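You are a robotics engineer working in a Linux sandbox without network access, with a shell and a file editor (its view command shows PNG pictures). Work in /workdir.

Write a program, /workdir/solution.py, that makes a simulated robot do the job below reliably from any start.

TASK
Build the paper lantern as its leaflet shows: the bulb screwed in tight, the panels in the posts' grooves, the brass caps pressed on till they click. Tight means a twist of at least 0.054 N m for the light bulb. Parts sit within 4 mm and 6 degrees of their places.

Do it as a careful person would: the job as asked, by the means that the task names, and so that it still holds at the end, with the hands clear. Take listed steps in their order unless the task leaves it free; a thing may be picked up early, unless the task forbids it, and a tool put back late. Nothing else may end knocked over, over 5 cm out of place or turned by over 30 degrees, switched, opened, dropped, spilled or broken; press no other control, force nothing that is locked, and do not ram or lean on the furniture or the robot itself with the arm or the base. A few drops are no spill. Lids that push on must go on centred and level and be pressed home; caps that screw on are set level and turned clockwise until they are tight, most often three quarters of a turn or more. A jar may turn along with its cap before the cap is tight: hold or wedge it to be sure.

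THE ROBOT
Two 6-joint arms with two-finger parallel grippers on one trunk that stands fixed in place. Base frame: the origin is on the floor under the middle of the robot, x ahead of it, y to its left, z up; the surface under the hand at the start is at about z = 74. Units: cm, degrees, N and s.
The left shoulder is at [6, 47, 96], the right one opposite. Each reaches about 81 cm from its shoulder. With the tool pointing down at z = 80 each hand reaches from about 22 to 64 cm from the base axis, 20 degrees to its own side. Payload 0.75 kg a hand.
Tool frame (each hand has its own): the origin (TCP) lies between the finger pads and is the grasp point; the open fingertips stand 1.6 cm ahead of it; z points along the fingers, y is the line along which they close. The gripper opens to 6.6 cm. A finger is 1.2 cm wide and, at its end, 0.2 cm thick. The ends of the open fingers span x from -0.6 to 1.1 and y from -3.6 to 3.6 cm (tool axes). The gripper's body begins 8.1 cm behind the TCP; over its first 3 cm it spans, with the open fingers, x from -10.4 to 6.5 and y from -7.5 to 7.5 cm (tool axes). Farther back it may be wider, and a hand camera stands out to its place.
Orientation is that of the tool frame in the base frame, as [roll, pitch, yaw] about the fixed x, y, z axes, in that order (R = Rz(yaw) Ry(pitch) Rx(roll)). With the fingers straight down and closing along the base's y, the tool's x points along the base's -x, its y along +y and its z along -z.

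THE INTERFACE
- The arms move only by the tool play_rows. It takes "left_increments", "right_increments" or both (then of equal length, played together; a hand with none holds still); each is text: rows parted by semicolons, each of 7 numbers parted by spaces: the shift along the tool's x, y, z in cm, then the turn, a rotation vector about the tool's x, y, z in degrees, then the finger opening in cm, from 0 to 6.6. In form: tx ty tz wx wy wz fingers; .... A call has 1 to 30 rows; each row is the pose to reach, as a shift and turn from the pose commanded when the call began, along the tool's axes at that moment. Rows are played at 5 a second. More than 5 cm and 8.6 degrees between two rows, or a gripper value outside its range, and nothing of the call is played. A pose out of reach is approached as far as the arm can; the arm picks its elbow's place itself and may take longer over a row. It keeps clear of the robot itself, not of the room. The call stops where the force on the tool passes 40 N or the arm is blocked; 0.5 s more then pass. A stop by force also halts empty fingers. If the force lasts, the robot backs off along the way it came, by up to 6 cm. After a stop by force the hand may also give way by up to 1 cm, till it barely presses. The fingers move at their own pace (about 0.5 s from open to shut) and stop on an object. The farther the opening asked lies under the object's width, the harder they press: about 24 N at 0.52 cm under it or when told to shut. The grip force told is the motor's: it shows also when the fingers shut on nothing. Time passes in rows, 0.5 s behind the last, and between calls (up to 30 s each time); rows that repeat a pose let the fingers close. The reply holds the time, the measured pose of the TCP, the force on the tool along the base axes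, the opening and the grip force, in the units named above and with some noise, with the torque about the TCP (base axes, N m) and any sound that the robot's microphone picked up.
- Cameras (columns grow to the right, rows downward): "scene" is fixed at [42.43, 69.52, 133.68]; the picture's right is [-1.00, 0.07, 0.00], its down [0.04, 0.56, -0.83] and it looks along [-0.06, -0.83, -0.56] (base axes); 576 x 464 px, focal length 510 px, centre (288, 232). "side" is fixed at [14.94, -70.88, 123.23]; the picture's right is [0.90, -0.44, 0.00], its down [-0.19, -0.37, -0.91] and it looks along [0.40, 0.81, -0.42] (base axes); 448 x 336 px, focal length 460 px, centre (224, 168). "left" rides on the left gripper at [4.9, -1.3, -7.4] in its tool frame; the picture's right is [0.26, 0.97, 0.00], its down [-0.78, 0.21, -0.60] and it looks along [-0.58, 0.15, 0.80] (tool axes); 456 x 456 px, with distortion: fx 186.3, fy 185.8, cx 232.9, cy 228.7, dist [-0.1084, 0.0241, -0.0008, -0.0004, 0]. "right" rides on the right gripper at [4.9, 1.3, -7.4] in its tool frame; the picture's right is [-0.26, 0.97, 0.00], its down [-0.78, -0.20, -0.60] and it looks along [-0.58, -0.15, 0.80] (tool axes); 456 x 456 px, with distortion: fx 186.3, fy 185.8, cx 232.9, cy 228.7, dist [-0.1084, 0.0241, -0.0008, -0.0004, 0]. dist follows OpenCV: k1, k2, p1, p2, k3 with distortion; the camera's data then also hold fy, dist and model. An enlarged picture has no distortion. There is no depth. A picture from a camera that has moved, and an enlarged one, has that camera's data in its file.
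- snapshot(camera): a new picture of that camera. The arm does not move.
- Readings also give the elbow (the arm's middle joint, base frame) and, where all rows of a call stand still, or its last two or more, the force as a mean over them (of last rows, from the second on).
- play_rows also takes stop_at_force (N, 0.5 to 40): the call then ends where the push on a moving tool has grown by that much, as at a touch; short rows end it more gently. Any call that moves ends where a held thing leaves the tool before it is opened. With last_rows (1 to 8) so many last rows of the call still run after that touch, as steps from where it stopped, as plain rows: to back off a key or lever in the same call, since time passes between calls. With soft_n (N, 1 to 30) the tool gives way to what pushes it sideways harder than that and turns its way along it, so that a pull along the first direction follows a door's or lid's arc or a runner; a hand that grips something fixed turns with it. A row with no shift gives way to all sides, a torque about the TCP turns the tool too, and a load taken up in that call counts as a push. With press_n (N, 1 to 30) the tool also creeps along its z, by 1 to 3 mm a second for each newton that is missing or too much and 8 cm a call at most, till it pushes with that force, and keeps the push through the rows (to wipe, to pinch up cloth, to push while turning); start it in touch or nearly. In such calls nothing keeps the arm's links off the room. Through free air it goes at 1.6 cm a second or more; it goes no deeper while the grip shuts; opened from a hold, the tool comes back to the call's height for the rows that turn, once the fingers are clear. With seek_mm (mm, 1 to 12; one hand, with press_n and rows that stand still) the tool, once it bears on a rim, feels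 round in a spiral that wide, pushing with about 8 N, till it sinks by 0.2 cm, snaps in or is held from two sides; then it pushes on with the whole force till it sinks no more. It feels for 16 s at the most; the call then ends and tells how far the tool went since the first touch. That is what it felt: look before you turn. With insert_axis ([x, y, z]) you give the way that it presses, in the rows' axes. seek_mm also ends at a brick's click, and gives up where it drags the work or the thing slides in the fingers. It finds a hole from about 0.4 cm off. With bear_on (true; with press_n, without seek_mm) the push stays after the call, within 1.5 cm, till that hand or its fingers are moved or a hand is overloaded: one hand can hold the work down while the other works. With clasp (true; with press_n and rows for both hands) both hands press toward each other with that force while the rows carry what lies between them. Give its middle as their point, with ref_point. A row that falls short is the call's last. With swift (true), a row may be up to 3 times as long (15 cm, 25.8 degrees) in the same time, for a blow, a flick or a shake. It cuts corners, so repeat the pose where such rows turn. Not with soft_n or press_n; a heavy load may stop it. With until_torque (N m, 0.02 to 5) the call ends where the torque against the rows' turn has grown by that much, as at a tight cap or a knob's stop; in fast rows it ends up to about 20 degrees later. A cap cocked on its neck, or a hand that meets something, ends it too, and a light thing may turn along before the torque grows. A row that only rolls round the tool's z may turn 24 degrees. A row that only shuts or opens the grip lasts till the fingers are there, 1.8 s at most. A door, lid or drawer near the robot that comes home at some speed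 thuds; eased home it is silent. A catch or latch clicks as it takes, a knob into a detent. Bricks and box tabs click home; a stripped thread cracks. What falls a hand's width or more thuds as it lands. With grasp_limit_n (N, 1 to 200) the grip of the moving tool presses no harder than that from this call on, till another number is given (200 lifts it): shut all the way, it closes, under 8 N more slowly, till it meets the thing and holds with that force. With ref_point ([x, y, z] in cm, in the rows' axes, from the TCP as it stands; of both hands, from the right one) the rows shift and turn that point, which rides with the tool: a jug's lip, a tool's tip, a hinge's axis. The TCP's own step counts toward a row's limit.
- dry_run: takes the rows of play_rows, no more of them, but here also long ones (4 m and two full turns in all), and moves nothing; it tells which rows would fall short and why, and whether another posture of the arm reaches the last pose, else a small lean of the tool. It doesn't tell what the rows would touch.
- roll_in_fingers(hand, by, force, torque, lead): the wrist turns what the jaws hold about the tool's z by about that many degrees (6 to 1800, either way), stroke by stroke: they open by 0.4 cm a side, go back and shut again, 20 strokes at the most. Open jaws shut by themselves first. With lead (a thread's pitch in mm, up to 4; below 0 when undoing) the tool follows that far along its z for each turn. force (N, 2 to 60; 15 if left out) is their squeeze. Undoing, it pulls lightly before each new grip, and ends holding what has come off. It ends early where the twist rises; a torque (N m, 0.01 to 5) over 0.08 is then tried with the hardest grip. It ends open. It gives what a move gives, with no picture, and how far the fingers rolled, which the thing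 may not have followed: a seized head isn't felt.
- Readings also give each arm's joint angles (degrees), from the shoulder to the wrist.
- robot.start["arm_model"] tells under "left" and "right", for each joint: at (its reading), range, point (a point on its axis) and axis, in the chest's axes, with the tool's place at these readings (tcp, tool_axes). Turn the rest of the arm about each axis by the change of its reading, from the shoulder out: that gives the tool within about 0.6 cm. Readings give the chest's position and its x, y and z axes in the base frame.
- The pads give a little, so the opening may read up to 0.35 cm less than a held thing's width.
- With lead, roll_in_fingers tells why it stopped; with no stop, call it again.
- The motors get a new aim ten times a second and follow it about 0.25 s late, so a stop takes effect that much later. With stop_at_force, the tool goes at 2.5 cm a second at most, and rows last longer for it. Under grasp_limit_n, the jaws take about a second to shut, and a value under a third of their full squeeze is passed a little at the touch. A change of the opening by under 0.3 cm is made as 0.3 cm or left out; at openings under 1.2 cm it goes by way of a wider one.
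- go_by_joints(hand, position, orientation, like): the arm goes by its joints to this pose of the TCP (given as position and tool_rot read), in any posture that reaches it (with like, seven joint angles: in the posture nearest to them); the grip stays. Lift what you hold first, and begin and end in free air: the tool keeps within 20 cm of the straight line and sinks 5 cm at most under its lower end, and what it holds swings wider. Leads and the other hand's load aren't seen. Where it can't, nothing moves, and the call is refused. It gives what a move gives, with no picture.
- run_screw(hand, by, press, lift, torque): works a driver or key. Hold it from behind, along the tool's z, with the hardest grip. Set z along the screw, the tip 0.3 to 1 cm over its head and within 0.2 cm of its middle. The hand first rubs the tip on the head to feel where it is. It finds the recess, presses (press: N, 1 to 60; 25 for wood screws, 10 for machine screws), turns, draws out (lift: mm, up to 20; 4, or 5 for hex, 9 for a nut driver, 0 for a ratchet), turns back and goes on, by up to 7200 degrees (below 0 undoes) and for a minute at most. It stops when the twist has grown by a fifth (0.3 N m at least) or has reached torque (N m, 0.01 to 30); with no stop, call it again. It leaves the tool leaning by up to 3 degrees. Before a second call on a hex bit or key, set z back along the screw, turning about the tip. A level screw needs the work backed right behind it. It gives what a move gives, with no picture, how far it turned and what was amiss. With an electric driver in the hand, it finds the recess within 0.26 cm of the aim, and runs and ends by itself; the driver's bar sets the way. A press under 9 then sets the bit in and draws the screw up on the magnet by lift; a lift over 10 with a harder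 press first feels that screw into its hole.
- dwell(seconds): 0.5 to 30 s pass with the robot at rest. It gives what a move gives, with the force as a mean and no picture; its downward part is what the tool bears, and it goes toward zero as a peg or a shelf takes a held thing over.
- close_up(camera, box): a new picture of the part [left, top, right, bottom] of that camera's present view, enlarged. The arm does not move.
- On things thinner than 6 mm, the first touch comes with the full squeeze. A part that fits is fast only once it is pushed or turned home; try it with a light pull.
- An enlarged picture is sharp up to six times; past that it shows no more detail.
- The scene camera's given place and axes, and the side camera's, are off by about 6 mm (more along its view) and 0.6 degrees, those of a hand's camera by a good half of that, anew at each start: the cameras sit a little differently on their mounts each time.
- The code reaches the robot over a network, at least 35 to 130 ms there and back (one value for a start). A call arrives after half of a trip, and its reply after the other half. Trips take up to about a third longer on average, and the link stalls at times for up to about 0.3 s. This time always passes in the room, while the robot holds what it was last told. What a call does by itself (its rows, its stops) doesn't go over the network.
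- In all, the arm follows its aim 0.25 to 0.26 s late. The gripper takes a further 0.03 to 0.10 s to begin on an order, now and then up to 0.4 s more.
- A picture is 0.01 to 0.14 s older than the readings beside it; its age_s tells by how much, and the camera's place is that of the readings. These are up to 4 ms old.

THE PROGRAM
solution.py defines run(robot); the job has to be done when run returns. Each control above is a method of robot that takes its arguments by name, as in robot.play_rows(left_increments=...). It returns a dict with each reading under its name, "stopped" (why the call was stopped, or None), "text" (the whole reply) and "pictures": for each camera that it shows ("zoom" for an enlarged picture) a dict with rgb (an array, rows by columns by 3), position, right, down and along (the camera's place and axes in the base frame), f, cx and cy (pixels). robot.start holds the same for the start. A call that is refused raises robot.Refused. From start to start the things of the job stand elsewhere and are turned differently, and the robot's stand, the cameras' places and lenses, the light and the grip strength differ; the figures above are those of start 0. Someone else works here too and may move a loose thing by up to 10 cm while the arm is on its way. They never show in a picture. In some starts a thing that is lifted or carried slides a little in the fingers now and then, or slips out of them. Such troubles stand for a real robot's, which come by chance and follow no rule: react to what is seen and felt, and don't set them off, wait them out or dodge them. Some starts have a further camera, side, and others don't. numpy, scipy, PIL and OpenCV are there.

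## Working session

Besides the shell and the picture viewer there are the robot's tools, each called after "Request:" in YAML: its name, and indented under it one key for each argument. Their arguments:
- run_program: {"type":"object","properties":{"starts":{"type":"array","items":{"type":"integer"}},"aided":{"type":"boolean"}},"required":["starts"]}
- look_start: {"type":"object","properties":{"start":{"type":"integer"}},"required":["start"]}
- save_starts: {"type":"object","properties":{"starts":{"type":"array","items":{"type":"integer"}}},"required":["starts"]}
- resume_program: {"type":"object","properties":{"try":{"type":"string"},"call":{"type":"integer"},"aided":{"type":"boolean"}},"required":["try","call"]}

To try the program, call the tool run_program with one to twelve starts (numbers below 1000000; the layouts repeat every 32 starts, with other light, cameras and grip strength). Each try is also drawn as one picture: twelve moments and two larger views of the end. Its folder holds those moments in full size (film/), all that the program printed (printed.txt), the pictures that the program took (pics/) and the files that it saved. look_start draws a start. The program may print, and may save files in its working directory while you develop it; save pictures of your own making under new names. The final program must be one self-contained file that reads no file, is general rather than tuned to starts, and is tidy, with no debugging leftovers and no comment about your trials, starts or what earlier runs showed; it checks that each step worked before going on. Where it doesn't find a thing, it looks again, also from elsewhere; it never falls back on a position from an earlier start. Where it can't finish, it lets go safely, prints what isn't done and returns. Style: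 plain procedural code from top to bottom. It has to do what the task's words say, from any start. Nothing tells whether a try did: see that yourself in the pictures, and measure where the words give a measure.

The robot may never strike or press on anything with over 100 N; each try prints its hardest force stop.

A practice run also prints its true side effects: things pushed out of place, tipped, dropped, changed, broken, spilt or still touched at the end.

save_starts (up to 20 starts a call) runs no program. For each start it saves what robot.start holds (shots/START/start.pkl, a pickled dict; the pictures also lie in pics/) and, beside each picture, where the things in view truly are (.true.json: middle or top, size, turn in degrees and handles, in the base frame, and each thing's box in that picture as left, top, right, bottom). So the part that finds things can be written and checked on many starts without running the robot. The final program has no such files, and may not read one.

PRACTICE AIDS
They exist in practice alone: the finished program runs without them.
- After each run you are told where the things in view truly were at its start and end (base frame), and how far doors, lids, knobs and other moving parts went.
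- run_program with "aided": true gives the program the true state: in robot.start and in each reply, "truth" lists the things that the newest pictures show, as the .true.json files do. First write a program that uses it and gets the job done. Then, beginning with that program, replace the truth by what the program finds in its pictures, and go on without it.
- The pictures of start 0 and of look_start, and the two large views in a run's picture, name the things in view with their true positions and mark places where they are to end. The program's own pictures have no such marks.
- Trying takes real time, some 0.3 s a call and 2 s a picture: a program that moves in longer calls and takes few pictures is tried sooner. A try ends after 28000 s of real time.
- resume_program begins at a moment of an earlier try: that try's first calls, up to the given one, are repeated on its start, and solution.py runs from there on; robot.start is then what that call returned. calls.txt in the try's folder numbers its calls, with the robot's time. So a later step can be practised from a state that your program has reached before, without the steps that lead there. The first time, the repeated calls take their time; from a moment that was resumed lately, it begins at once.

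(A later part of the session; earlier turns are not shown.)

```bash
cd /workdir && cat src/j_* src/l_*
```

```text
# ---------------------------------------------------------------- the bulb

def depth_at(cell, name, place):
    """How far the origin of a part lies below a place."""
    return -(inverse(place) @ pose_of(cell, name))[2, 3]


def set_bulb(cell, name, _):
    hand, k = fetch(cell, name, seat(cell, GOALS["bulb"][0]))
    goal = GOALS["bulb"][0][k]
    bring_over(cell, hand, seat(cell, goal), 4)
    for _ in range(5):
        line_up(cell, hand, "base", [(0, 0, 0)], 0.08)
        hover(cell, hand, shift(0, 0, 1.4) @ seat(cell, goal), 0.15)
        ease_in(cell, hand, (seat(cell, goal), -2 * Z))
        line_up(cell, hand, "base", [(0, 0, 0)], 0.15)
        offset = (inverse(seat(cell, goal)) @ pose_of(cell, name))[:3, 3]
        if offset[2] < 0.45 and np.hypot(*offset[:2]) < 0.45:
            let_go(cell, hand, goal, doubt(0.1, 4), "base")
            return
        ease_in(cell, hand, (shift(0, 0, 3) @ seat(cell, goal), 0 * Z))
    raise RuntimeError("the bulb does not go into its socket")


def free_stroke(cell, hand, place):
    """The longest turn of the wrist, upright over a place, that has room: its angle and the tool's pose at its start."""
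    rolls = np.arange(-150, 151, 10) * DEG
    qs = posture(shoulder(cell, hand), place @ tool_turn(0, 0)) + np.zeros((len(rolls), 1))
    qs[:, 5] = rolls
    tools = forward(shoulder(cell, hand), qs)
    free = (joint_room(qs) > 0) & (clearance(cell, hand, shift(0, 0, -1.2) @ tools, 5.4, room(cell, ["bulb"])) > 0.8)
    length, _, first = max((np.argmin(np.r_[free[k:k + 19], False]), -abs(k - 6), k) for k in range(len(rolls)))
    return (length - 1) * 10 * DEG, tools[first]


def screw_bulb(cell):
    """Turns the bulb stroke by stroke, till it is down on its socket and the wrist feels it hold."""
    over = shift(*apply(pose_of(cell, "bulb"), (0, 0, 5.7)))
    hand = max(HANDS, key=lambda hand: free_stroke(cell, hand, over)[0] + joint_room(
        posture(shoulder(cell, hand), over @ tool_turn(0, 0)) * (1, 1, 1, 1, 1, 0)))
    stroke, tool = free_stroke(cell, hand, over)
    insist(stroke > 0, "there is no room to turn the bulb")
    reach_for(cell, hand, "bulb", inverse(pose_of(cell, "bulb")) @ tool, 3.6)
    tool[:3, 3] = apply(pose_of(cell, "bulb"), (0, 0, 5.7))
    arm, squeeze = cell["arms"][hand], 9
    rolls = np.linspace(0, stroke, int(stroke / (15 * DEG)) + 2)[:, None] * np.eye(6)[5]
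    for count in range(int(14 * np.pi / stroke)):
        set_fingers(cell, hand, 0, grasp_limit_n=squeeze)
        insist(arm["width"] > 2, "the bulb is not between the fingers")
        if count == 0:
            push(cell, hand, [(tool, -1.5 * Z)])
        aim = arm["aim"]
        twist = play(cell, hand, aim + np.r_[rolls, rolls[-1:], rolls[-1:]])[hand + "_ft_torque"][2]
        set_fingers(cell, hand, 5.4)
        play(cell, hand, aim + rolls[::-1])
        loosen(cell, "base", doubt((0.1, 0.1, 0), (0, 0, 6 if twist > 0.08 else 1.5)))
        loosen(cell, "bulb", doubt((0.02, 0.02, 0.2), (1.5, 1.5, 0)))
        insist(sharpen(cell, "bulb", "base", [(0, 0, 7)], 0.06, ["base", "bulb"])["bulb"], "the bulb is not seen")
        down = cell["poses"]["bulb"][2, 3] < BULB_TIGHT + 0.12
        if down and twist > 0.11:
            go_straight(cell, hand, shift(0, 0, BACK) @ pose_of(cell, hand))
            return
        squeeze = min(squeeze + 1.5 * down, 16)
        tool[:3, 3] = apply(pose_of(cell, "bulb"), (0, 0, 5.35))
        if np.abs(pose_of(cell, hand)[:3, 3] - tool[:3, 3]).max() > 0.3:
            settle(cell, hand, tool, 0.25, tries=2)
    raise RuntimeError("the bulb does not get tight")


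# ---------------------------------------------------------------- the posts

def tipped_post(hole, side, inset, height):
    """A post that leans toward one corner of its hole, its lowest point inset from that corner and at a height."""
    lowest = np.r_[0.8 * side, 0]
    lean = from_twist(np.r_[0, 0, 0, 8 * DEG * unit(np.cross(Z, lowest))])
    return hole @ shift(*(0.8 - inset) * side, height) @ lean @ shift(*-lowest)


def tipping_sides(cell, hand, hole):
    """The two corners of a hole that lie toward the hand, the one that leaves the arm more room first."""
    toward = CORNERS[np.argsort(CORNERS @ (inverse(hole) @ tool_for(cell, hand, hole))[:2, 2])[:2]]
    tools = tool_for(cell, hand, np.array([tipped_post(hole, side, 0.3, 1.6) for side in toward]))
    free = clearance(cell, hand, tools, 1.6, room(cell)) + np.minimum(joint_room(posture(shoulder(cell, hand), tools)), 0.1) * 10
    return toward[np.argsort(-free)[[0, int(free.min() > 0.5)]]]


def set_post(cell, name, corner):
    """Dips a corner of the post's foot into the hole, draws it into the hole's corner and rights the post there."""
    hand, _ = fetch(cell, name, seat(cell, GOALS["post"][corner]))
    bring_over(cell, hand, seat(cell, post_place(corner)), 5)
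    for attempt in range(8):
        hole = seat(cell, post_place(corner))
        side = tipping_sides(cell, hand, hole)[attempt % 2]
        go_straight(cell, hand, tool_for(cell, hand, tipped_post(hole, side, 0.3, 3)), hold=1)
        line_up(cell, hand, "base", [(0, 0, 0)], 0.06)
        hole = seat(cell, post_place(corner))
        draw = hole[:3, :2] @ unit(side)
        hover(cell, hand, tipped_post(hole, side, 0.3, 2.5))
        ease_in(cell, hand, (tipped_post(hole, side, 0.25, 1.85), -0.8 * Z),
                (tipped_post(hole, side, 0, 1.6), 0.8 * draw - 1.2 * Z))
        ease_in(cell, hand, (shift(0, 0, 1.5) @ hole, 0.4 * draw - 1.5 * Z))
        if depth_at(cell, name, hole) > -1.65:
            ease_in(cell, hand, (shift(0, 0, 0.8) @ hole, -1.5 * Z))
        if depth_at(cell, name, hole) > -1.2:
            ease_in(cell, hand, (hole, -3 * Z))
            line_up(cell, hand, "base", [(0, 0, 0)], 0.15)
            if depth_at(cell, name, seat(cell, post_place(corner))) > -0.4:
                let_go(cell, hand, post_place(corner), doubt((0.03, 0.03, 0.1), (0.7, 0.7, 1)), "base")
                return
        ease_in(cell, hand, (shift(0, 0, 3) @ hole, 0 * Z))
    raise RuntimeError(f"{name} does not go into its hole")


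# ---------------------------------------------------------------- the panels
# The grooves are hardly wider than a panel, but a post rocks in its hole and rights itself. So an
# edge of the panel tips a post over a little and slides along it, till the groove falls onto the edge.

PANEL_FEET = [(PANEL_HALF, 0, 0), (-PANEL_HALF, 0, 0)]
SWING = 11 * DEG


def rocking_posts(cell, corners):
    """The posts at these corners; they may have rocked since they were last seen."""
    posts = [cell["fitted"]["post", corner % 4] for corner in corners]
    for post in posts:
        loosen(cell, post, doubt((0.02, 0.02, 0), (0.8, 0.8, 1)))
    return posts


def in_grooves(cell, hand, side):
    """Whether both posts stand as close to the held panel as they can only with its edges in their grooves."""
    posts = rocking_posts(cell, (side, side + 1))
    line_up(cell, hand, "base", PANEL_FEET, 0.06, posts)
    feet = apply(pose_of(cell, cell["arms"][hand]["holds"]), PANEL_FEET)
    return all(np.abs(apply(inverse(pose_of(cell, post)), feet)[:, :2]).max(1).min() < 0.74 for post in posts)


def slide_panel(cell, hand, side, flip, end, ways, pace):
    ease_in(cell, hand, *[(seat(cell, panel_place(side, flip, *way, end)), 0 * Z) for way in ways], pace=pace)


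def latch_panel(cell, hand, side, flip, end, sweep):
    """Brings one edge into its groove from the side, swings the other in and lets the second post fall onto it."""
    low, slot = GROOVE_TOP - 1.2, (cell, hand, side, flip, end)
    bring_over(cell, hand, seat(cell, panel_place(side, flip, -0.6, 0, OVER_PINS, SWING, end)), 0.7)
    line_up(cell, hand, "base", PANEL_FEET, 0.08, rocking_posts(cell, (side, side + 1)))
    hover(cell, hand, seat(cell, panel_place(side, flip, -0.6, 0, GROOVE_TOP + 0.8, SWING, end)))
    slide_panel(*slot, [(-0.6, 0, low, SWING)], 0.8)
    slide_panel(*slot, [(0.1, across, low, SWING) for across in (0, sweep, -sweep, 0)], 0.25)
    slide_panel(*slot, [(0.6, 0, low, SWING), (0.6, 0, low, 0)], 0.5)
    for height in (low, low - 1):
        slide_panel(*slot, [(0, across, height, 0) for across in (0, sweep, -sweep, 0)], 0.25)
        if in_grooves(cell, hand, side):
            return True
    return False


def lower_panel(cell, hand, goal):
    """Slides the panel down its grooves. Tells whether nothing held it up."""
    for height in (8, 4, 0):
        place = seat(cell, shift(0, 0, max(BASE_TOP + height - goal[2, 3], 0)) @ goal)
        ease_in(cell, hand, (place, -Z * (height == 0)), pace=1.0)
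        if depth_at(cell, cell["arms"][hand]["holds"], place) < -0.7:
            return False
    return True


def set_panel(cell, name, side):
    hand, k = fetch(cell, name, seat(cell, GOALS["panel"][side]))
    flip = k % 2
    ends = sorted((1, -1), key=lambda end: -joint_room(posture(shoulder(cell, hand), tool_for(
        cell, hand, seat(cell, panel_place(side, flip, -0.6, 0, OVER_PINS, SWING, end))))))
    for attempt in range(6):
        end, sweep = ends[attempt // 2 % 2], 0.4 + 0.1 * (attempt % 2)
        if latch_panel(cell, hand, side, flip, end, sweep) and lower_panel(cell, hand, GOALS["panel"][side][k]):
            let_go(cell, hand, panel_place(side, flip), doubt((0.1, 0.05, 0.3), (0.7, 0.3, 0.3)), "base")
            return
        slide_panel(cell, hand, side, flip, end, [(0, 0, OVER_PINS + 0.7, 0)], 1.0)
    raise RuntimeError(f"{name} does not go into its grooves")


# ---------------------------------------------------------------- the top frame

FRAME_HOLES = np.c_[PITCH * CORNERS, np.zeros(4)]


def over_pins(cell, place, posts):
    """The place, shifted and turned to where the posts' pins really are."""
    tips = apply(inverse(place), [apply(pose_of(cell, post), (0, 0, POST_TIP)) for post in posts])[:, :2]
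    holes = PITCH * np.sign(tips)
    twist = (holes[:, 0] * tips[:, 1] - holes[:, 1] * tips[:, 0]).sum() / (holes ** 2).sum()
    return place @ flat_pose(*tips.mean(0), twist, 0)


def set_top_frame(cell, name, _):
    hand, k = fetch(cell, name, seat(cell, GOALS["frame"][0]))
    goal = GOALS["frame"][0][k]
    bring_over(cell, hand, seat(cell, goal))
    for _ in range(6):
        posts = rocking_posts(cell, range(4))
        line_up(cell, hand, "base", FRAME_HOLES, 0.07, posts)
        place = over_pins(cell, seat(cell, goal), posts)
        hover(cell, hand, shift(0, 0, 2.7) @ place, 0.12, 4)
        ease_in(cell, hand, (shift(0, 0, 1.2) @ place, 0 * Z), pace=0.4)
        if depth_at(cell, name, place) > -1.7:
            ease_in(cell, hand, (place, -2 * Z), pace=0.5)
            line_up(cell, hand, "base", FRAME_HOLES, 0.15)
            if np.abs(apply(inverse(seat(cell, goal)) @ pose_of(cell, name), FRAME_HOLES)[:, 2]).max() < 0.7:
                let_go(cell, hand, goal, doubt((0.2, 0.2, 0.1), (0.5, 0.5, 1.5)), "base")
                return
        ease_in(cell, hand, (shift(0, 0, 4) @ place, 0 * Z))
    raise RuntimeError("the frame does not go onto the pins")


# ---------------------------------------------------------------- the caps

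def on_frame(cell, goal):
    """A cap's goal, shifted to the hole of the frame where that really is."""
    place = seat(cell, goal)
    holes = apply(pose_of(cell, "frame"), FRAME_HOLES + PLATE * Z)
    place[:3, 3] = holes[np.argmin(np.linalg.norm(holes - place[:3, 3], axis=1))]
    return place


def let_sway(cell):
    loosen(cell, "frame", doubt((0.15, 0.15, 0.01), (0.1, 0.1, 0.7)))


def set_cap(cell, name, corner):
    hand, k = fetch(cell, name, seat(cell, GOALS["cap"][corner]))
    goal = GOALS["cap"][corner][k]
    bring_over(cell, hand, seat(cell, goal), RISE["cap"])
    for _ in range(6):
        let_sway(cell)
        line_up(cell, hand, "frame", [(0, 0, 0)], 0.06)
        hover(cell, hand, shift(0, 0, 1.6) @ on_frame(cell, goal), 0.12, 4)
        ease_in(cell, hand, (shift(0, 0, 0.5) @ on_frame(cell, goal), -1.5 * Z), pace=0.5)
        let_sway(cell)
        line_up(cell, hand, "frame", [(0, 0, 0)], 0.1)
        offset = pose_of(cell, name)[:3, 3] - on_frame(cell, goal)[:3, 3]
        if offset[2] < 0.6 and np.hypot(*offset[:2]) < 0.5:
            place = inverse(pose_of(cell, "frame")) @ shift(0, 0, 0.2) @ on_frame(cell, goal)
            let_go(cell, hand, place, doubt((0.06, 0.06, 0.15), 2), "frame")
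            return
        ease_in(cell, hand, (shift(0, 0, RISE["cap"]) @ on_frame(cell, goal), 0 * Z))
    raise RuntimeError(f"{name} does not go onto its pin")


def pressing_grip(cell, name):
    """The hand and the grip, as upright as can be, in which the wrist gives way least to a push downward."""
    options = []
    for hand in HANDS:
        scores = ease_of_taking(cell, hand, name)
        for grip in np.flatnonzero(np.isfinite(scores) & (GRIPS["cap"]["cost"] < 0.01)):
            tool = pose_of(cell, name) @ GRIPS["cap"]["taken"][grip]
            links = link_poses(shoulder(cell, hand), posture(shoulder(cell, hand), tool))
            bending = np.linalg.norm((torques(links, tool[:3, 3], 20 * Z) / STIFFNESS)[3:])
            options.append((scores[grip] - bending / (2 * DEG) - joint_travel(cell, hand, posture(shoulder(cell, hand), tool)) / 200, hand, grip))
    insist(options, f"{name} is out of reach")
    return max(options)[1:]


def press_cap(cell, name):
    """Presses harder step by step, keeping the cap from drifting sideways, till it is heard to snap home."""
    hand, grip = pressing_grip(cell, name)
    home, snaps = cell["poses"][name], cell["snaps"]
    let_sway(cell)
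    take_hold(cell, hand, name, grip)
    place, against = pose_of(cell, name), np.zeros(3)
    for force in (4, 7, 10, 13, 16, 19, 22, 25, 28, 32):
        reply = ease_in(cell, hand, (shift(*against) @ place, -force * Z), pace=0.6)
        if cell["snaps"] > snaps or reply["stopped"]:
            break
        against += (place[:3, 3] - pose_of(cell, name)[:3, 3]) * (1, 1, 0)
    ease_in(cell, hand, (shift(0, 0, -0.2) @ place, -2 * Z), pace=1.2)
    home[2, 3] = PLATE if cell["snaps"] > snaps else PLATE + 0.2
    let_go(cell, hand, home, doubt((0.06, 0.06, 0.1), 2), "frame")
    insist(cell["snaps"] > snaps, f"{name} has not clicked")


# ---------------------------------------------------------------- the job

SETTERS = {"bulb": set_bulb, "post": set_post, "panel": set_panel, "frame": set_top_frame, "cap": set_cap}


def park(cell):
    for hand in HANDS:
        travel(cell, hand, PARKED[hand], opening=None if cell["arms"][hand]["holds"] else 6.6)


def find(cell, names):
    missing = find_parts(cell, [name for name in names if name not in cell["poses"]])
    insist(not missing, " and ".join(missing) + " not found")


def survey(cell):
    """Finds the kit, and learns from the base where the hands and the cameras really are."""
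    persist(cell, find, ["base"])
    for camera in fixed_cameras(cell):
        look(cell, camera, ["base"], round_about(corners_of(cell, "base"), 3))
    persist(cell, find, ["racks"])
    set_scenery(cell)
    fill_racks(cell)
    for hand in HANDS:
        persist(cell, calibrate, hand)
        travel(cell, hand, PARKED[hand])
    persist(cell, locate_racks)
    persist(cell, read_grooves)
    park(cell)
    persist(cell, check_places, ["base"])
    persist(cell, find, KIT)


def next_pair(cell, kind):
    """Which part to fit next and where, so that the others can still be fitted; seats far from the arms come first."""
    names = [name for name in KIT if kind_of(name) == kind and name not in cell["fitted"].values()]
    seats = [k for k in range(len(GOALS[kind])) if (kind, k) not in cell["fitted"]]
    for name in names:
        if holder_of(cell, name):
            return name, cell["bound for"]
    goals = [seat(cell, local) for local in GOALS[kind]]
    moves = {(name, k): best_move(cell, name, goals[k], drop_costs(goals[k]), RISE[kind]) for name in names for k in seats}
    floor = -3 * RELAY_COST if kind in RESTS else -40
    pairs = max((list(zip(names, order)) for order in itertools.permutations(seats)),
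                key=lambda pairs: sum(max(moves[pair][0], floor) for pair in pairs))
    name, cell["bound for"] = max(pairs, key=lambda pair: max(moves[pair][0], -100) / 3 + np.linalg.norm(
        goals[pair[1]][0, :2, 3] - SHOULDER[moves[pair][1]][:2, 3]) * (kind == "post"))
    return name, cell["bound for"]


def is_seated(cell, name, k):
    """Looks whether a part that has been let go of is at its seat."""
    kind = kind_of(name)
    points = shape_of(name)["boxes"][0]
    seen = sharpen(cell, name, "base", points, 0.1, ["base", name])[name] or sharpen(
        cell, name, "base", points, 0.1, ["base", name], min(HANDS, key=lambda hand: np.linalg.norm(
            pose_of(cell, hand)[:3, 3] - pose_of(cell, name)[:3, 3])))[name]
    offset = inverse(seat(cell, GOALS[kind][k][0])) @ pose_of(cell, name)
    return bool(seen) and np.linalg.norm(offset[:3, 3]) < (0.7 if kind in LYING else 0.4) and offset[2, 2] > np.cos(10 * DEG)


def fit_next(cell, kind):
    locate_lost(cell)
    name, k = next_pair(cell, kind)
    SETTERS[kind](cell, name, k)
    insist(is_seated(cell, name, k), f"{name} is not at its seat")
    cell["fitted"][kind, k] = name


def back_off(cell):
    """Opens empty hands and takes the hands out of close quarters."""
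    for hand in HANDS:
        arm, tool = cell["arms"][hand], pose_of(cell, hand)
        if gaps(arm_at(cell, hand, joints(cell, hand)[None]), room(cell))[0] < 1:
            if not arm["holds"]:
                set_fingers(cell, hand, min(6.6, max(arm["opening"], arm["width"] + 1.2)))
            go_straight(cell, hand, shift(0, 0, 2) @ tool if arm["holds"] else tool @ shift(0, 0, -3))


def persist(cell, step, *arguments):
    """Does a step, and begins it again where it meets trouble. Gives what the step gives."""
    for attempt in range(5):
        try:
            if attempt:
                back_off(cell)
            return step(cell, *arguments)
        except RuntimeError as trouble:
            print(f"Trouble: {trouble}.")
    raise RuntimeError("a step has failed again and again")


def build(cell, done):
    for hand in HANDS:
        restate_aim(cell, hand)
    set_scenery(cell)
    park(cell)
    survey(cell)
    persist(cell, set_base, choose_site(cell))
    for kind, seats in GOALS.items():
        for _ in seats:
            persist(cell, fit_next, kind)
            if kind == "cap":
                persist(cell, press_cap, list(cell["fitted"].values())[-1])
        if kind == "bulb":
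            persist(cell, screw_bulb)
        done.append(kind)


def give_up(cell):
    """Puts what a hand still holds back where it came from."""
    for hand in HANDS:
        name = cell["arms"][hand]["holds"]
        if name:
            pose, parent = cell["taken from"][name]
            put_down(cell, hand, pose_of(cell, parent) @ pose)


def run(robot):
    cell, done = start_cell(robot), []
    for stage, arguments in ((build, [done]), (give_up, []), (back_off, []), (park, [])):
        try:
            stage(cell, *arguments)
        except (RuntimeError, robot.Refused) as trouble:
            print(f"Stopped: {trouble}.")
    left = [kind for kind in GOALS if kind not in done]
    print("Not done: " + ", ".join(left) + "." if left else "The lantern is built.")
```

```bash
cd /workdir && cat src/k_* src/f_*
```

```text
# ---------------------------------------------------------------- a site where the arms can build
# The base seldom lies where all its sides can be reached. It is too heavy for an outstretched arm to
# lift, so it is slid to a better site, once what is in the way has been moved.

HOPELESS = 100.0


def imagine_built(cell, site, kind):
    """The cell as it will be, with the base at a site, when the parts of a kind have their turn."""
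    trial = copy_of(cell)
    trial["poses"]["base"] = site
    for earlier in list(GOALS)[:list(GOALS).index(kind)]:
        for name, goals in zip(parts(cell, earlier), GOALS[earlier]):
            trial["poses"][name], trial["parents"][name] = goals[0], "base"
    return trial


def fitting_ease(cell, kind, sites, most):
    """For each site, how easily the posts or the panels get there, each to the seat that suits it."""
    names = parts(cell, kind)
    table = np.full((len(names), 4, len(sites)), -HOPELESS)
    for hand in HANDS:
        taking = np.array([ease_of_taking(cell, hand, name) for name in names])
        tried = np.where((taking >= np.sort(taking)[:, -60:-59]) | (most > 0), taking, -np.inf).max(0)
        for k, goals in enumerate(GOALS[kind]):
            goals = goals if most else goals[:2]
            costs = np.tile(drop_costs(goals), len(sites))[:, None]
            there = ease(cell, hand, names[0], (sites[:, None] @ goals).reshape(-1, 4, 4), "held", tried - costs, RISE[kind], most)
            there = there.reshape(len(sites), len(goals), -1).max(1) - np.where(np.isfinite(tried), tried, 0)
            table[:, k] = np.maximum(table[:, k], (taking[:, None] + there).max(2))
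    return np.max([table[range(len(names)), order].sum(0) for order in itertools.permutations(range(4), len(names))], 0)


def distances_to(bodies, sites):
    return gaps([(sites, SHAPES["base"]["boxes"])], box_list(bodies))


def body_of(cell, name):
    return [(pose_of(cell, name), shape_of(name)["boxes"])]


def fixed_bodies(cell):
    return cell["scenery"] + loose_bodies(cell, parts(cell, "base", *RESTS))


def base_path(cell, site):
    """Poses through which the base can slide to a site, clear of the racks and of as many loose parts as may be."""
    start, share = pose_of(cell, "base"), np.linspace(0, 1, 9)
    angle = wrap(heading(site[:3, 0]) - heading(start[:3, 0]), np.pi / 2)
    early, late = np.clip(2 * share, 0, 1), np.clip(2 * share - 1, 0, 1)
    bow, paths, costs = 1 - np.abs(1 - 2 * share), [], []
    for aside in [np.zeros(3), *(3.5 * turn_z(all_round(8))[:, :3, 0])]:
        for moving, turning in ((share, share), (late, early), (early, late)):
            shifts = np.outer(moving, (site - start)[:3, 3] * (1, 1, 0)) + np.outer(bow, aside)
            paths.append(shift(*shifts.T) @ start @ turn_z(turning * angle))
            costs.append(np.linalg.norm(np.diff(shifts, axis=0), axis=1).sum() / 5)
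    for bodies, cost in [(fixed_bodies(cell), 100)] + [(body_of(cell, name), RELAY_COST) for name in parts(cell, *RESTS)]:
        distances = distances_to(bodies, np.concatenate(paths)).reshape(len(paths), -1)
        needed = np.minimum(distances[:, [0, -1]].min(1) - 0.05, 1.0)
        costs += cost * (distances.min(1) < np.maximum(needed, 0)) - 0.3 * np.minimum(distances, 2).mean(1)
    return paths[np.argmin(costs)] if np.min(costs) < 50 else None


def sliding_grip(cell, path):
    """How many poses of a path the base can be slid through in one grip, and the ease, the hand and that grip."""
    options = []
    for hand in HANDS:
        scores = np.minimum.accumulate(ease(cell, hand, "base", path, "taken", ease_of_taking(cell, hand, "base"), 0.5))
        options += [(k + 1, row.max(), hand, np.argmax(row)) for k, row in enumerate(scores) if row.max() > -np.inf]
    return max(options, default=(0, -np.inf, None, None))


def best_taking(cell, name):
    return max(ease_of_taking(cell, hand, name).max() for hand in HANDS)


def in_the_way(cell, path):
    """The loose parts that lie on the base's path, or that could no longer be taken with the lantern at its end."""
    names = []
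    for name in parts(cell, *RESTS):
        distances = distances_to(body_of(cell, name), path)
        if distances[-1] < 0.8 or distances.min() < min(0.6, distances[0] - 0.1) or (
                best_taking(imagine_built(cell, path[-1], kind_of(name)), name) < min(-6, best_taking(cell, name) - 2)):
            names.append(name)
    return names


def best_clearing(cell, name, path):
    """The best move that takes a part off the base's path."""
    kept_free = dict(cell, reserved=[(pose, np.array([block(7.5, 7.5, 0, 3)])) for pose in path[::2]]
                     + [(path[-1], np.array([block(9, 9, 0, 20)], float))])
    goals = path[-1] @ np.concatenate(GOALS[kind_of(name)])
    return best_relay(kept_free, name, goals, imagine_built(cell, path[-1], kind_of(name)))


def site_eases(cell, site, stuck):
    """The eases of all that is to be done with the lantern at a site. Those that are soon worked out come first."""
    for name in stuck:
        yield best_taking(imagine_built(cell, site, kind_of(name)), name) / 2
    clear, path = copy_of(cell), base_path(cell, site)
    yield -10 * HOPELESS * (path is None)
    if path is None:
        return
    for name in in_the_way(cell, path):
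        yield best_clearing(cell, name, path)[0] if name == "frame" else best_taking(cell, name) - RELAY_COST
        del clear["poses"][name]
    for name in set(parts(clear, *RESTS)) - set(stuck):
        yield best_taking(imagine_built(clear, site, kind_of(name)), name) / 2
    if not np.allclose(site, pose_of(cell, "base")):
        yield -RELAY_COST - np.linalg.norm((path[-1] - path[0])[:3, 3]) / 8 - HOPELESS * (sliding_grip(clear, path)[0] < 3)
    over = site @ shift(0, 0, BULB_TIGHT + 6.5)
    yield -HOPELESS * (max(free_stroke(imagine_built(clear, site, "bulb"), hand, over)[0] for hand in HANDS) < 50 * DEG)
    for kind in ("panel", "post"):
        yield fitting_ease(imagine_built(clear, site, kind), kind, site[None], 1200)[0]


def likely_sites(cell):
    """The sites at which the base has room, with a rough ease for each."""
    sites = (shift(*table_spots(cell, 1.5).T)[:, None] @ turn_z(all_round(6, np.pi / 2))).reshape(-1, 4, 4)
    nearest = apply(inverse(pose_of(cell, "racks")) @ sites, np.c_[7 * CORNERS, np.zeros(4)])[..., 0].min(1)
    sites = np.r_[[pose_of(cell, "base")], sites[(nearest > TABLE_EDGE) & (distances_to(fixed_bodies(cell), sites) > 0.9)]]
    upright = (sites @ shift(0, 0, BULB_TIGHT + 5.5))[:, None] @ tool_turn(all_round(3), 0)
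    scores = np.max([reach_ease(cell, hand, upright, 1, 35 * DEG).max(1) for hand in HANDS], 0)
    sites, scores = sites[np.isfinite(scores)], scores[np.isfinite(scores)]
    for name in parts(cell, *RESTS):
        cost = 20 if name == "frame" else RELAY_COST if best_taking(cell, name) > -np.inf else HOPELESS
        scores -= cost * np.clip((3 - distances_to(body_of(cell, name), sites)) / 2, 0, 1)
    unbuilt = imagine_built(cell, shift(0, 0, -50), "panel")
    scores += np.concatenate([fitting_ease(unbuilt, "panel", sites[k:k + 200], 0) for k in range(0, len(sites), 200)])
    return sites, scores + RELAY_COST * np.isclose(sites, pose_of(cell, "base")).all((1, 2))


def choose_site(cell):
    """Tries the likely sites, those unlike the ones tried before first, till no better one is to be expected."""
    sites, scores = likely_sites(cell)
    stuck = [name for name in parts(cell, *RESTS) if best_taking(cell, name) == -np.inf]
    best, best_ease, likeness = pose_of(cell, "base"), -10 * HOPELESS, np.zeros(len(sites))
    for count in range(min(len(sites), 300)):
        k = np.argmax(scores - likeness)
        if scores.max() - 7 < best_ease or (count > 14 and best_ease > -HOPELESS):
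            break
        total = 0
        for term in site_eases(cell, sites[k], stuck):
            total += max(term, -10 * HOPELESS if term > -np.inf else -HOPELESS)
            if total < best_ease:
                break
        if total > best_ease:
            best, best_ease = sites[k], total
        turns = np.abs(wrap(heading(sites[:, :3, 0]) - heading(sites[k, :3, 0]), np.pi / 2))
        likeness = np.maximum(likeness, 6 * (np.linalg.norm(sites[:, :2, 3] - sites[k, :2, 3], axis=1) + 10 * turns < 4))
        scores[k] = -np.inf
    return best


def clear_path(cell, path):
    for _ in range(16):
        locate_lost(cell)
        names = [name for name in parts(cell, *GOALS) if holder_of(cell, name)] or in_the_way(cell, path)
        if not names:
            return
        (score, hand, grip, place), name = max(((best_clearing(cell, name, path), name) for name in names),
                                               key=lambda move: move[0][0])
        insist(score > -np.inf, f"{name} cannot be moved out of the way")
        if holder_of(cell, name):
            put_down(cell, hand, place)
        else:
            pick_up(cell, hand, name, grip)


def slide_base(cell, path):
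    """Takes the base by its socket and draws it along a path, pulling the harder the more it trails."""
    count, _, hand, grip = sliding_grip(cell, path)
    insist(count > 1, "the base is out of reach")
    take_hold(cell, hand, "base", grip)
    make_room(cell, hand, posture(shoulder(cell, hand), tool_for(cell, hand, path[:count])))
    pull, twist = np.zeros(3), 0.0
    for k in np.minimum(np.arange(1, count + 4), count - 1):
        place = shift(*pull) @ path[k] @ turn_z(twist)
        stopped = ease_in(cell, hand, (place, 1.5 * Z), pace=1.0)["stopped"]
        miss = path[k] - pose_of(cell, "base")
        turn = wrap(heading(path[k, :3, 0]) - heading(pose_of(cell, "base")[:3, 0]))
        if stopped or (k == count - 1 and np.hypot(*miss[:2, 3]) < 0.3 and abs(turn) < 2 * DEG):
            break
        pull = np.clip(pull + 0.7 * miss[:3, 3] * (1, 1, 0), -3, 3)
        twist = np.clip(twist + 0.7 * turn, -8 * DEG, 8 * DEG)
    pose = pose_of(cell, "base")
    place = flat_pose(*pose[:2, 3], heading(pose[:3, 0]), path[0, 2, 3])
    ease_in(cell, hand, (place, 0 * Z))
    let_go(cell, hand, place, resting_doubt("base", place, 0.4, 6))
    if not sharpen(cell, "base", None, FRAME_HOLES, 0.05, ["base"], rounds=3)["base"]:
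        lose(cell, "base")


def set_base(cell, site):
    """Brings the base to the site."""
    for _ in range(4):
        locate_lost(cell)
        path = base_path(cell, site)
        insist(path is not None, "the base cannot be slid to its site")
        clear_path(cell, path)
        if np.linalg.norm(apply(path[-1], FRAME_HOLES) - apply(pose_of(cell, "base"), FRAME_HOLES), axis=1).max() < 0.8:
            return
        if np.allclose(path[0], pose_of(cell, "base"), atol=0.3):
            slide_base(cell, path)
    locate_lost(cell)


# ---------------------------------------------------------------- measuring parts in pictures

LEAST_QUALITY = 0.42


def screens(cell, camera, name):
    """The bodies that may hide a part from a camera."""
    bodies = [(pose_of(cell, other), shape_of(other)["boxes"]) for other in parts(cell) if other != name]
    for hand in HANDS:
        links = link_poses(shoulder(cell, hand), joints(cell, hand))
        if camera == hand + " camera":
            bodies += finger_bodies(links[6], cell["arms"][hand]["width"], np.arange(0, 9.1, 0.75))
        else:
            bodies += arm_bodies(hand, links, cell["arms"][hand]["width"])
    return bodies + GROUND + cell["scenery"][:2]


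def sighting(cell, camera, name):
    """A part's pose before a camera, its sensitivity and covariance, and the screens in the part's axes."""
    pose, rows = relation(cell, camera, name)
    back = inverse(pose_of(cell, name))
    return (pose, rows, rows @ cell["doubt"] @ rows.T + PICTURE_DOUBT,
            [(back @ body, boxes) for body, boxes in screens(cell, camera, name)])


def measure(cell, view, name, leeway=None, least_count=0):
    """Improves all estimates by a part's edges in a picture. Gives the match's quality, None if it is hidden.

    Where the match is poor, the part may have moved within the leeway (a covariance).
    """
    pose, rows, spread, hiding = sighting(cell, view["camera"], name)
    shape = PLAIN_POST if name in cell["unread"] else shape_of(name)
    fit = match_shape(view, shape, pose, spread, hiding)
    if fit is None or fit["count"] < least_count:
        return None
    if fit["quality"] < 0.55 and leeway is not None:
        wider = match_shape(view, shape, pose, spread + leeway, hiding)
        if wider and wider["count"] > 60 and wider["quality"] > max(0.5, fit["quality"] + 0.15):
            loosen(cell, name, leeway)
            fit, spread = wider, spread + leeway
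    if fit["quality"] < LEAST_QUALITY - 0.1 * (name == "racks") or fit["surprise"] > 35:
        return 0.0
    absorb(cell, rows, spread, fit["information"], fit["twist"])
    return fit["quality"]


def slide_doubt(cell, name, shifts, turns_deg):
    """How a held part may move between the pads."""
    return doubt((shifts, 0.03, shifts), (1.2, turns_deg, 1.2), inverse(cell["poses"][name]))


def resting_doubt(name, pose, shifts, turn_deg):
    """How a part may move on the table."""
    middle = shift(*corners_of_shape(shape_of(name), pose).mean(0))
    return doubt((shifts, shifts, 0.02), (0.1, 0.1, turn_deg), inverse(pose) @ middle) + doubt(0.03, 2) * (kind_of(name) in LYING)


def leeway_of(cell, name):
    """How a part may have moved unnoticed."""
    if cell["parents"][name] in HANDS:
        return slide_doubt(cell, name, 0.7, 8)
    if cell["parents"][name] is None:
        return resting_doubt(name, pose_of(cell, name), 0.7, 7)
    return doubt(0.1, 2)


def zoom_box(cell, camera, points):
    """The box of a camera's picture that shows the points, or as many of them as it can."""
    lens = cell["lenses"][camera]
    pixels = np.clip(to_pixels(lens, apply(inverse(pose_of(cell, camera)), points)), 0, lens["size"])
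    low, high = pixels.min(0), pixels.max(0)
    half = lens["size"] / 2 * np.clip(((high - low) / lens["size"]).max(), 1 / 6, 1)
    middle = np.clip((low + high) / 2, half, lens["size"] - half)
    return np.round(np.r_[middle - half, middle + half]).astype(int)


def round_about(points, radius):
    return (np.reshape(points, (-1, 1, 3)) + radius * np.r_[np.eye(3), -np.eye(3)]).reshape(-1, 3)


def corners_of_shape(shape, pose):
    return apply(pose, list(itertools.product(*zip(shape["boxes"].min((0, 1)), shape["boxes"].max((0, 1))))))


def corners_of(cell, name):
    return corners_of_shape(shape_of(name), pose_of(cell, name))


def take_view(cell, camera, points):
    """An enlarged picture of the place where these points are."""
    reply = cell["robot"].close_up(camera=camera.split()[0], box=zoom_box(cell, camera, points).tolist())
    return make_view(camera, reply["pictures"]["zoom"])


def look(cell, camera, names, points):
    """Measures the parts in one picture of the points. Gives each part's quality."""
    view = take_view(cell, camera, points)
    return {name: measure(cell, view, name, leeway_of(cell, name)) for name in names}


# ---------------------------------------------------------------- choosing where to look from

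def imagine_view(cell, camera, points):
    lens, box = cell["lenses"][camera], zoom_box(cell, camera, points)
    scale = lens["size"][0] / (box[2] - box[0])
    return dict(lens, focal=lens["focal"] * scale, centre=(lens["centre"] - box[:2]) * scale)


def imagine_look(cell, camera, names, points):
    """Lessens the doubts as a picture would. Gives the number of edge samples of each part."""
    view, counts = imagine_view(cell, camera, points), []
    for name in names:
        pose, rows, spread, hiding = sighting(cell, camera, name)
        samples = edge_samples(view, shape_of(name), pose, hiding)
        counts.append(len(samples[0]))
        if counts[-1] >= 30:
            _, normals, motion = sample_motion(view, pose, *samples[:2])
            slopes = (normals[:, None] @ motion)[:, 0]
            absorb(cell, rows, spread, 0.4 * slopes.T @ (slopes / sample_variance(view, pose, samples)[:, None]))
    return counts


def viewpoints(cell, hand, point, distances, margin, keep_off=(), count=40):
    """Postures, well clear of everything, in which the hand's camera has a point in sight."""
    rng, n = cell["random"], 2500
    mount, base = cell["poses"][hand + " camera"], shoulder(cell, hand)
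    azimuth = heading(point - base[:3, 3]) + rng.normal(0, 50 * DEG, n)
    tools = (tool_turn(azimuth, rng.uniform(-25, 60, n) * DEG) @ turn_x(rng.normal(0, 20 * DEG, n))
             @ turn_z(rng.normal(0, 25 * DEG, n)))
    sight = unit(np.c_[rng.uniform(-0.5, 0.5, n), rng.uniform(-0.55, 0.25, n), np.ones(n)])
    target = apply(mount, sight * rng.uniform(*distances, (n, 1)))
    tools[:, :3, 3] = point - (tools[:, :3, :3] @ target[:, :, None])[..., 0]
    qs = posture(base, tools)
    qs = qs[joint_room(qs) > 3 * DEG][:10 * count]
    if len(qs) == 0:
        return qs
    fixed = room(cell, more=other_arm(cell, hand) + list(keep_off))
    return qs[gaps(arm_at(cell, hand, qs), fixed, margin + 0.1) > margin][:count]


def imagine_at(cell, hand, q):
    trial = copy_of(cell)
    set_reading(trial, hand, q - joints(cell, hand) + cell["arms"][hand]["read"])
    return trial


def joint_travel(cell, hand, q):
    return np.linalg.norm((q - joints(cell, hand)) * JOINT_REACH, axis=-1)


def go_look(cell, hand, q):
    return travel(cell, hand, q, hold=1, opening=6.6)


def calibrate(cell, hand):
    """Looks at the base from very different postures, till the hand's true pose follows from its joints."""
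    camera, done = hand + " camera", 0
    for _ in range(14):
        qs = viewpoints(cell, hand, apply(pose_of(cell, "base"), (0, 0, 3)), (20, 42), 5.5 if done < 3 else 4, count=120)
        gains = []
        for q in qs:
            trial = imagine_at(cell, hand, q)
            spread = sighting(trial, camera, "base")[2]
            shown = imagine_look(trial, camera, ["base"], corners_of(cell, "base"))[0]
            gains.append(np.linalg.slogdet(spread)[1] - np.linalg.slogdet(sighting(trial, camera, "base")[2])[1]
                         - 20 * (shown < 400) - joint_travel(cell, hand, q) / (6 if done < 2 else 60))
        if len(qs) and go_look(cell, hand, qs[np.argmax(gains)]):
            check_places(cell, ["base"] * (done < 4))
            border = 1 + 2 * point_doubt(cell, camera, "base", [(0, 0, 0)])
            seen = look(cell, camera, ["base"], round_about(corners_of(cell, "base"), border))["base"]
            done += bool(seen)
            check_places(cell, ["base"] * (not seen))
        if done == 8:
            return
    insist(done > 4, f"the {hand} hand does not see the base")


def sharpen(cell, name, against, points, tolerance, names, helper=None, keep_off=(), rounds=4):
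    """Looks at the named parts till some points of one are known well against another frame.

    The helper is a hand that may go elsewhere to look. Gives each part's best quality, None if it was hidden.
    """
    qualities, used = dict.fromkeys(names), set()
    for done in range(rounds):
        before = point_doubt(cell, against, name, points)
        if done and before < tolerance:
            break
        shown = round_about(np.concatenate([corners_of(cell, part) for part in names]), 0.6)
        options = [(camera, None) for camera in cell["lenses"] if camera not in used]
        if helper:
            middle = apply(pose_of(cell, name), points).mean(0)
            options += [(helper + " camera", q) for q in viewpoints(cell, helper, middle, (14, 34), 3, keep_off, 20)]
        worth = []
        for camera, q in options:
            trial = copy_of(cell) if q is None else imagine_at(cell, helper, q)
            imagine_look(trial, camera, names, shown)
            effort = 0 if q is None else 0.15 + joint_travel(cell, helper, q) / 400
            worth.append(np.log(before / max(point_doubt(trial, against, name, points), 0.8 * tolerance)) - effort)
        if not options or (done and max(worth) < 0.05):
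            break
        camera, q = options[np.argmax(worth)]
        if q is None or go_look(cell, helper, q):
            used.add(camera)
            for part, quality in look(cell, camera, names, shown).items():
                qualities[part] = quality if qualities[part] is None else max(qualities[part], quality or 0)
    return qualities
```

```bash
cd /workdir && ./lg 026_start3 | sed -n '/set_cap right cap\|fetch.*cap\|cap/p' | grep -v "ease_in" | cut -c1-190 | tail -70
```

```text
[75 158s]    see 75 scene cap 1 q0.26 n70 s8 REJECTED [ 0.    0.01 -0.73] [-16.5   1.6  -0. ]
[75 158s]    see 75 scene cap 1 q0.35 n80 s3 REJECTED [-0.12  0.14  0.  ] [-0.9 -3.2 -2.5]
[75 158s]    see 75 scene cap 1 q0.27 n92 s1 REJECTED [-0.   -0.33 -0.29] [-5.5 -0.4 -0. ]
[75 158s]    see 75 scene cap 1 q0.26 n93 s2 REJECTED [-0.   -0.35 -0.24] [ 4.  -0.4  0. ]
[75 158s]    see 75 scene cap 1 q0.27 n72 s3 REJECTED [ 0.    0.61 -0.09] [-3.5  1.3  0. ]
[75 158s]    see 75 scene cap 1 q0.31 n71 s10 REJECTED [ 0.   -1.15  0.29] [-23.5  -1.3  -0. ]
[75 158s]    see 75 scene cap 1 q0.27 n90 s1 REJECTED [-0.    0.32  0.09] [-2.9  0.4  0.1]
[75 158s]    see 75 scene cap 1 q0.32 n74 s4 REJECTED [ 0.    0.85 -0.07] [10.9  0.6 -0. ]
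[75 158s]   -> examine scene camera cap 1 [ 41.01 -10.02] True [ 41.62 -10.79  74.85] yaw 121.3 tilt 90.3
[76 158s]    see 76 scene cap 2 q0.37 n72 s3 REJECTED [ 0.01  0.76 -0.19] [ 7.8 -0.8 -0. ]
[76 158s]    see 76 scene cap 2 q0.32 n87 s3 REJECTED [ 0.    0.12 -0.36] [-10.   -0.5  -0. ]
[76 158s]    see 76 scene cap 2 q0.36 n69 s2 REJECTED [0.   0.62 0.13] [ 8.  -0.7  0. ]
[76 158s]    see 76 scene cap 2 q0.36 n70 s3 REJECTED [-0.01  0.29 -0.05] [-8.3 -1.4  0. ]
[76 158s]    see 76 scene cap 2 q0.30 n92 s1 REJECTED [-0.    0.05 -0.31] [ 5.  -1.6 -0. ]
[76 158s]    see 76 scene cap 2 q0.31 n78 s2 REJECTED [-0.21 -0.32  0.  ] [ 1.5 -0.8  1.2]
[76 158s]    see 76 scene cap 2 q0.31 n72 s0 REJECTED [-0.   -0.18 -0.17] [-4.3  0.5 -0. ]
[76 158s]    see 76 scene cap 2 q0.30 n91 s2 REJECTED [ 0.    0.41 -0.31] [1.6 1.3 0. ]
[76 158s]   -> examine scene camera cap 2 [ 41.52 -17.52] True [ 42.91 -18.12  74.85] yaw 152.1 tilt 87.7
[77 158s]    see 77 scene cap 3 q0.28 n68 s2 REJECTED [ 0.   -0.15 -0.32] [ 7.3  0.1 -0. ]
[77 158s]    see 77 scene cap 3 q0.32 n88 s3 REJECTED [ 0.    0.12 -0.35] [-10.4   0.5  -0.1]
[77 158s]    see 77 scene cap 3 q0.39 n71 s2 REJECTED [ 0.   -0.35  0.22] [5.5 0.8 0. ]
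[77 158s]    see 77 scene cap 3 q0.28 n70 s3 REJECTED [ 0.01 -0.4   0.56] [ 2.9  0.2 -0. ]
[77 158s]    see 77 scene cap 3 q0.30 n88 s2 REJECTED [ 0.    0.49 -0.16] [ 3.2 -1.8 -0. ]
[77 158s]    see 77 scene cap 3 q0.29 n72 s1 REJECTED [-0.   -0.01  0.28] [ 4.9 -0.3  0.1]
[77 158s]    see 77 scene cap 3 q0.31 n79 s3 REJECTED [ 0.44  0.3  -0.  ] [ 2.7 -1.3  0.6]
[77 158s]    see 77 scene cap 3 q0.29 n88 s2 REJECTED [-0.   -0.45 -0.3 ] [ 2.8  0.1 -0. ]
[77 158s]    see 77 scene cap 3 q0.36 n87 s2 REJECTED [-0.    0.35  0.36] [4.4 1.7 0.1]
[77 158s]   -> examine scene camera cap 3 [ 36.02 -13.02] True [ 34.9  -12.28  74.85] yaw -29.7 tilt 91.6
[78 158s]    see 78 scene cap 4 q0.41 n93 s5 REJECTED [-0.   -0.17  0.68] [ 4.2 -2.8  0. ]
[78 158s]    see 78 scene cap 4 q0.41 n65 s1 REJECTED [-0.   -0.04  0.28] [ 7.4  0.4 -0. ]
[78 158s]    see 78 scene cap 4 q0.29 n87 s1 REJECTED [ 0.    0.01 -0.41] [ 5.6 -0.  -0. ]
[78 158s]    see 78 scene cap 4 q0.29 n89 s2 REJECTED [ 0.   -0.51  0.14] [-7.3 -1.1  0. ]
[78 158s]    see 78 scene cap 4 q0.40 n67 s0 REJECTED [-0.02  0.06 -0.  ] [-0.2  0.8 -1.4]
[78 158s]    see 78 scene cap 4 q0.29 n70 s4 REJECTED [0.   0.43 0.68] [-5.9 -0.3 -0. ]
[78 158s]    see 78 scene cap 4 q0.31 n82 s2 REJECTED [ 0.01  0.49 -0.18] [-3.   0.3 -0. ]
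[78 158s]    see 78 scene cap 4 q0.27 n91 s1 REJECTED [0.   0.37 0.17] [ 4.6 -1.6  0. ]
[78 158s]    see 78 scene cap 4 q0.26 n87 s3 REJECTED [-0.   -0.01  0.16] [-9.6  2.   0. ]
[78 158s]    see 78 scene cap 4 q0.36 n65 s2 REJECTED [ 0.01 -0.71 -0.2 ] [-5.4 -0.3  0. ]
[78 158s]   -> examine scene camera cap 4 [ 39.04 -27.52] True [ 37.62 -27.33  74.85] yaw 0.4 tilt 90.6
[78 158s] COMPARE layout 3 base 0.1/-0 bulb 0.1/-0 frame 0.2/-0 post1 0.1/1 post2 0.1/2 post3 0.1/2 post4 0.1/1 panel1 0.0/0 panel2 0.0/0 panel3 0.0/0 panel4 0.1/0 cap1 0.1/0 cap2 0.2/-1 cap
[496 904s] ===== fit_next cap
[496 904s] pick_up right cap 2 lean 38 az -28 at [-0.92  0.    1.68] [ 43.   -18.08  74.85] yaw 151.9 tilt 87.6
[512 932s] let_go right cap 2 [47.14  5.11 91.4 ] yaw 89.0 tilt 2.2 lean -48 az 88
[515 936s]   -> is_seated cap 2 0 True mm [ 0.9 -1.3  2.9] deg [  0.7   0.5 105.4]
[515 936s] ===== press_cap cap 2
[527 956s] let_go left cap 2 [46.77  5.33 91.35] yaw 89.1 tilt 0.5 lean 20 az -17
[529 959s] CHECKPOINT press_cap 11
[529 959s] ===== fit_next cap
[529 959s] pick_up right cap 3 lean 42 az 150 at [-0.92  0.    1.68] [ 34.98 -12.22  74.85] yaw -30.0 tilt 91.8
[544 990s] let_go right cap 3 [43.78 -5.35 91.36] yaw 88.4 tilt 1.4 lean -49 az 88
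[547 993s]   -> is_seated cap 3 3 True mm [ 0.1 -2.7  2.1] deg [  0.8  -0.2 104.1]
[547 993s] ===== press_cap cap 3
[559 1010s] let_go right cap 3 [43.89 -5.27 90.96] yaw 87.5 tilt 0.3 lean 10 az 41
[561 1013s] CHECKPOINT press_cap 12
[561 1013s] ===== fit_next cap
[561 1013s] pick_up right cap 4 lean -40 az -150 at [-0.53  0.    2.14] [ 37.68 -27.27  74.85] yaw 0.3 tilt 90.6
[573 1038s] let_go right cap 4 [33.54 -2.09 91.45] yaw 13.4 tilt 1.7 lean 53 az 14
[576 1041s]   -> is_seated cap 4 2 True mm [ 0.5 -1.4  2.5] deg [-0.4  2.1 30.6]
[576 1041s] ===== press_cap cap 4
[592 1060s] let_go right cap 4 [33.66 -1.87 91.1 ] yaw 14.3 tilt 0.4 lean 1 az -46
[594 1063s] !! Trouble: cap 4 has not clicked.
[610 1082s] let_go right cap 4 [33.78 -1.8  91.22] yaw 14.1 tilt 0.6 lean 1 az 24
[612 1085s] !! Trouble: cap 4 has not clicked.
[628 1103s] let_go right cap 4 [33.57 -2.19 90.77] yaw 14.7 tilt 0.6 lean -1 az -161
[630 1106s] !! Trouble: cap 4 has not clicked.
[647 1129s] let_go right cap 4 [33.65 -1.86 91.11] yaw 14.1 tilt 0.2 lean 0 az -92
[649 1132s] !! Trouble: cap 4 has not clicked.
[667 1158s] let_go right cap 4 [33.66 -2.11 90.82] yaw 14.5 tilt 0.4 lean 0 az 163
[669 1161s] !! Trouble: cap 4 has not clicked.
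[671 1168s] !! Not done: cap.
```

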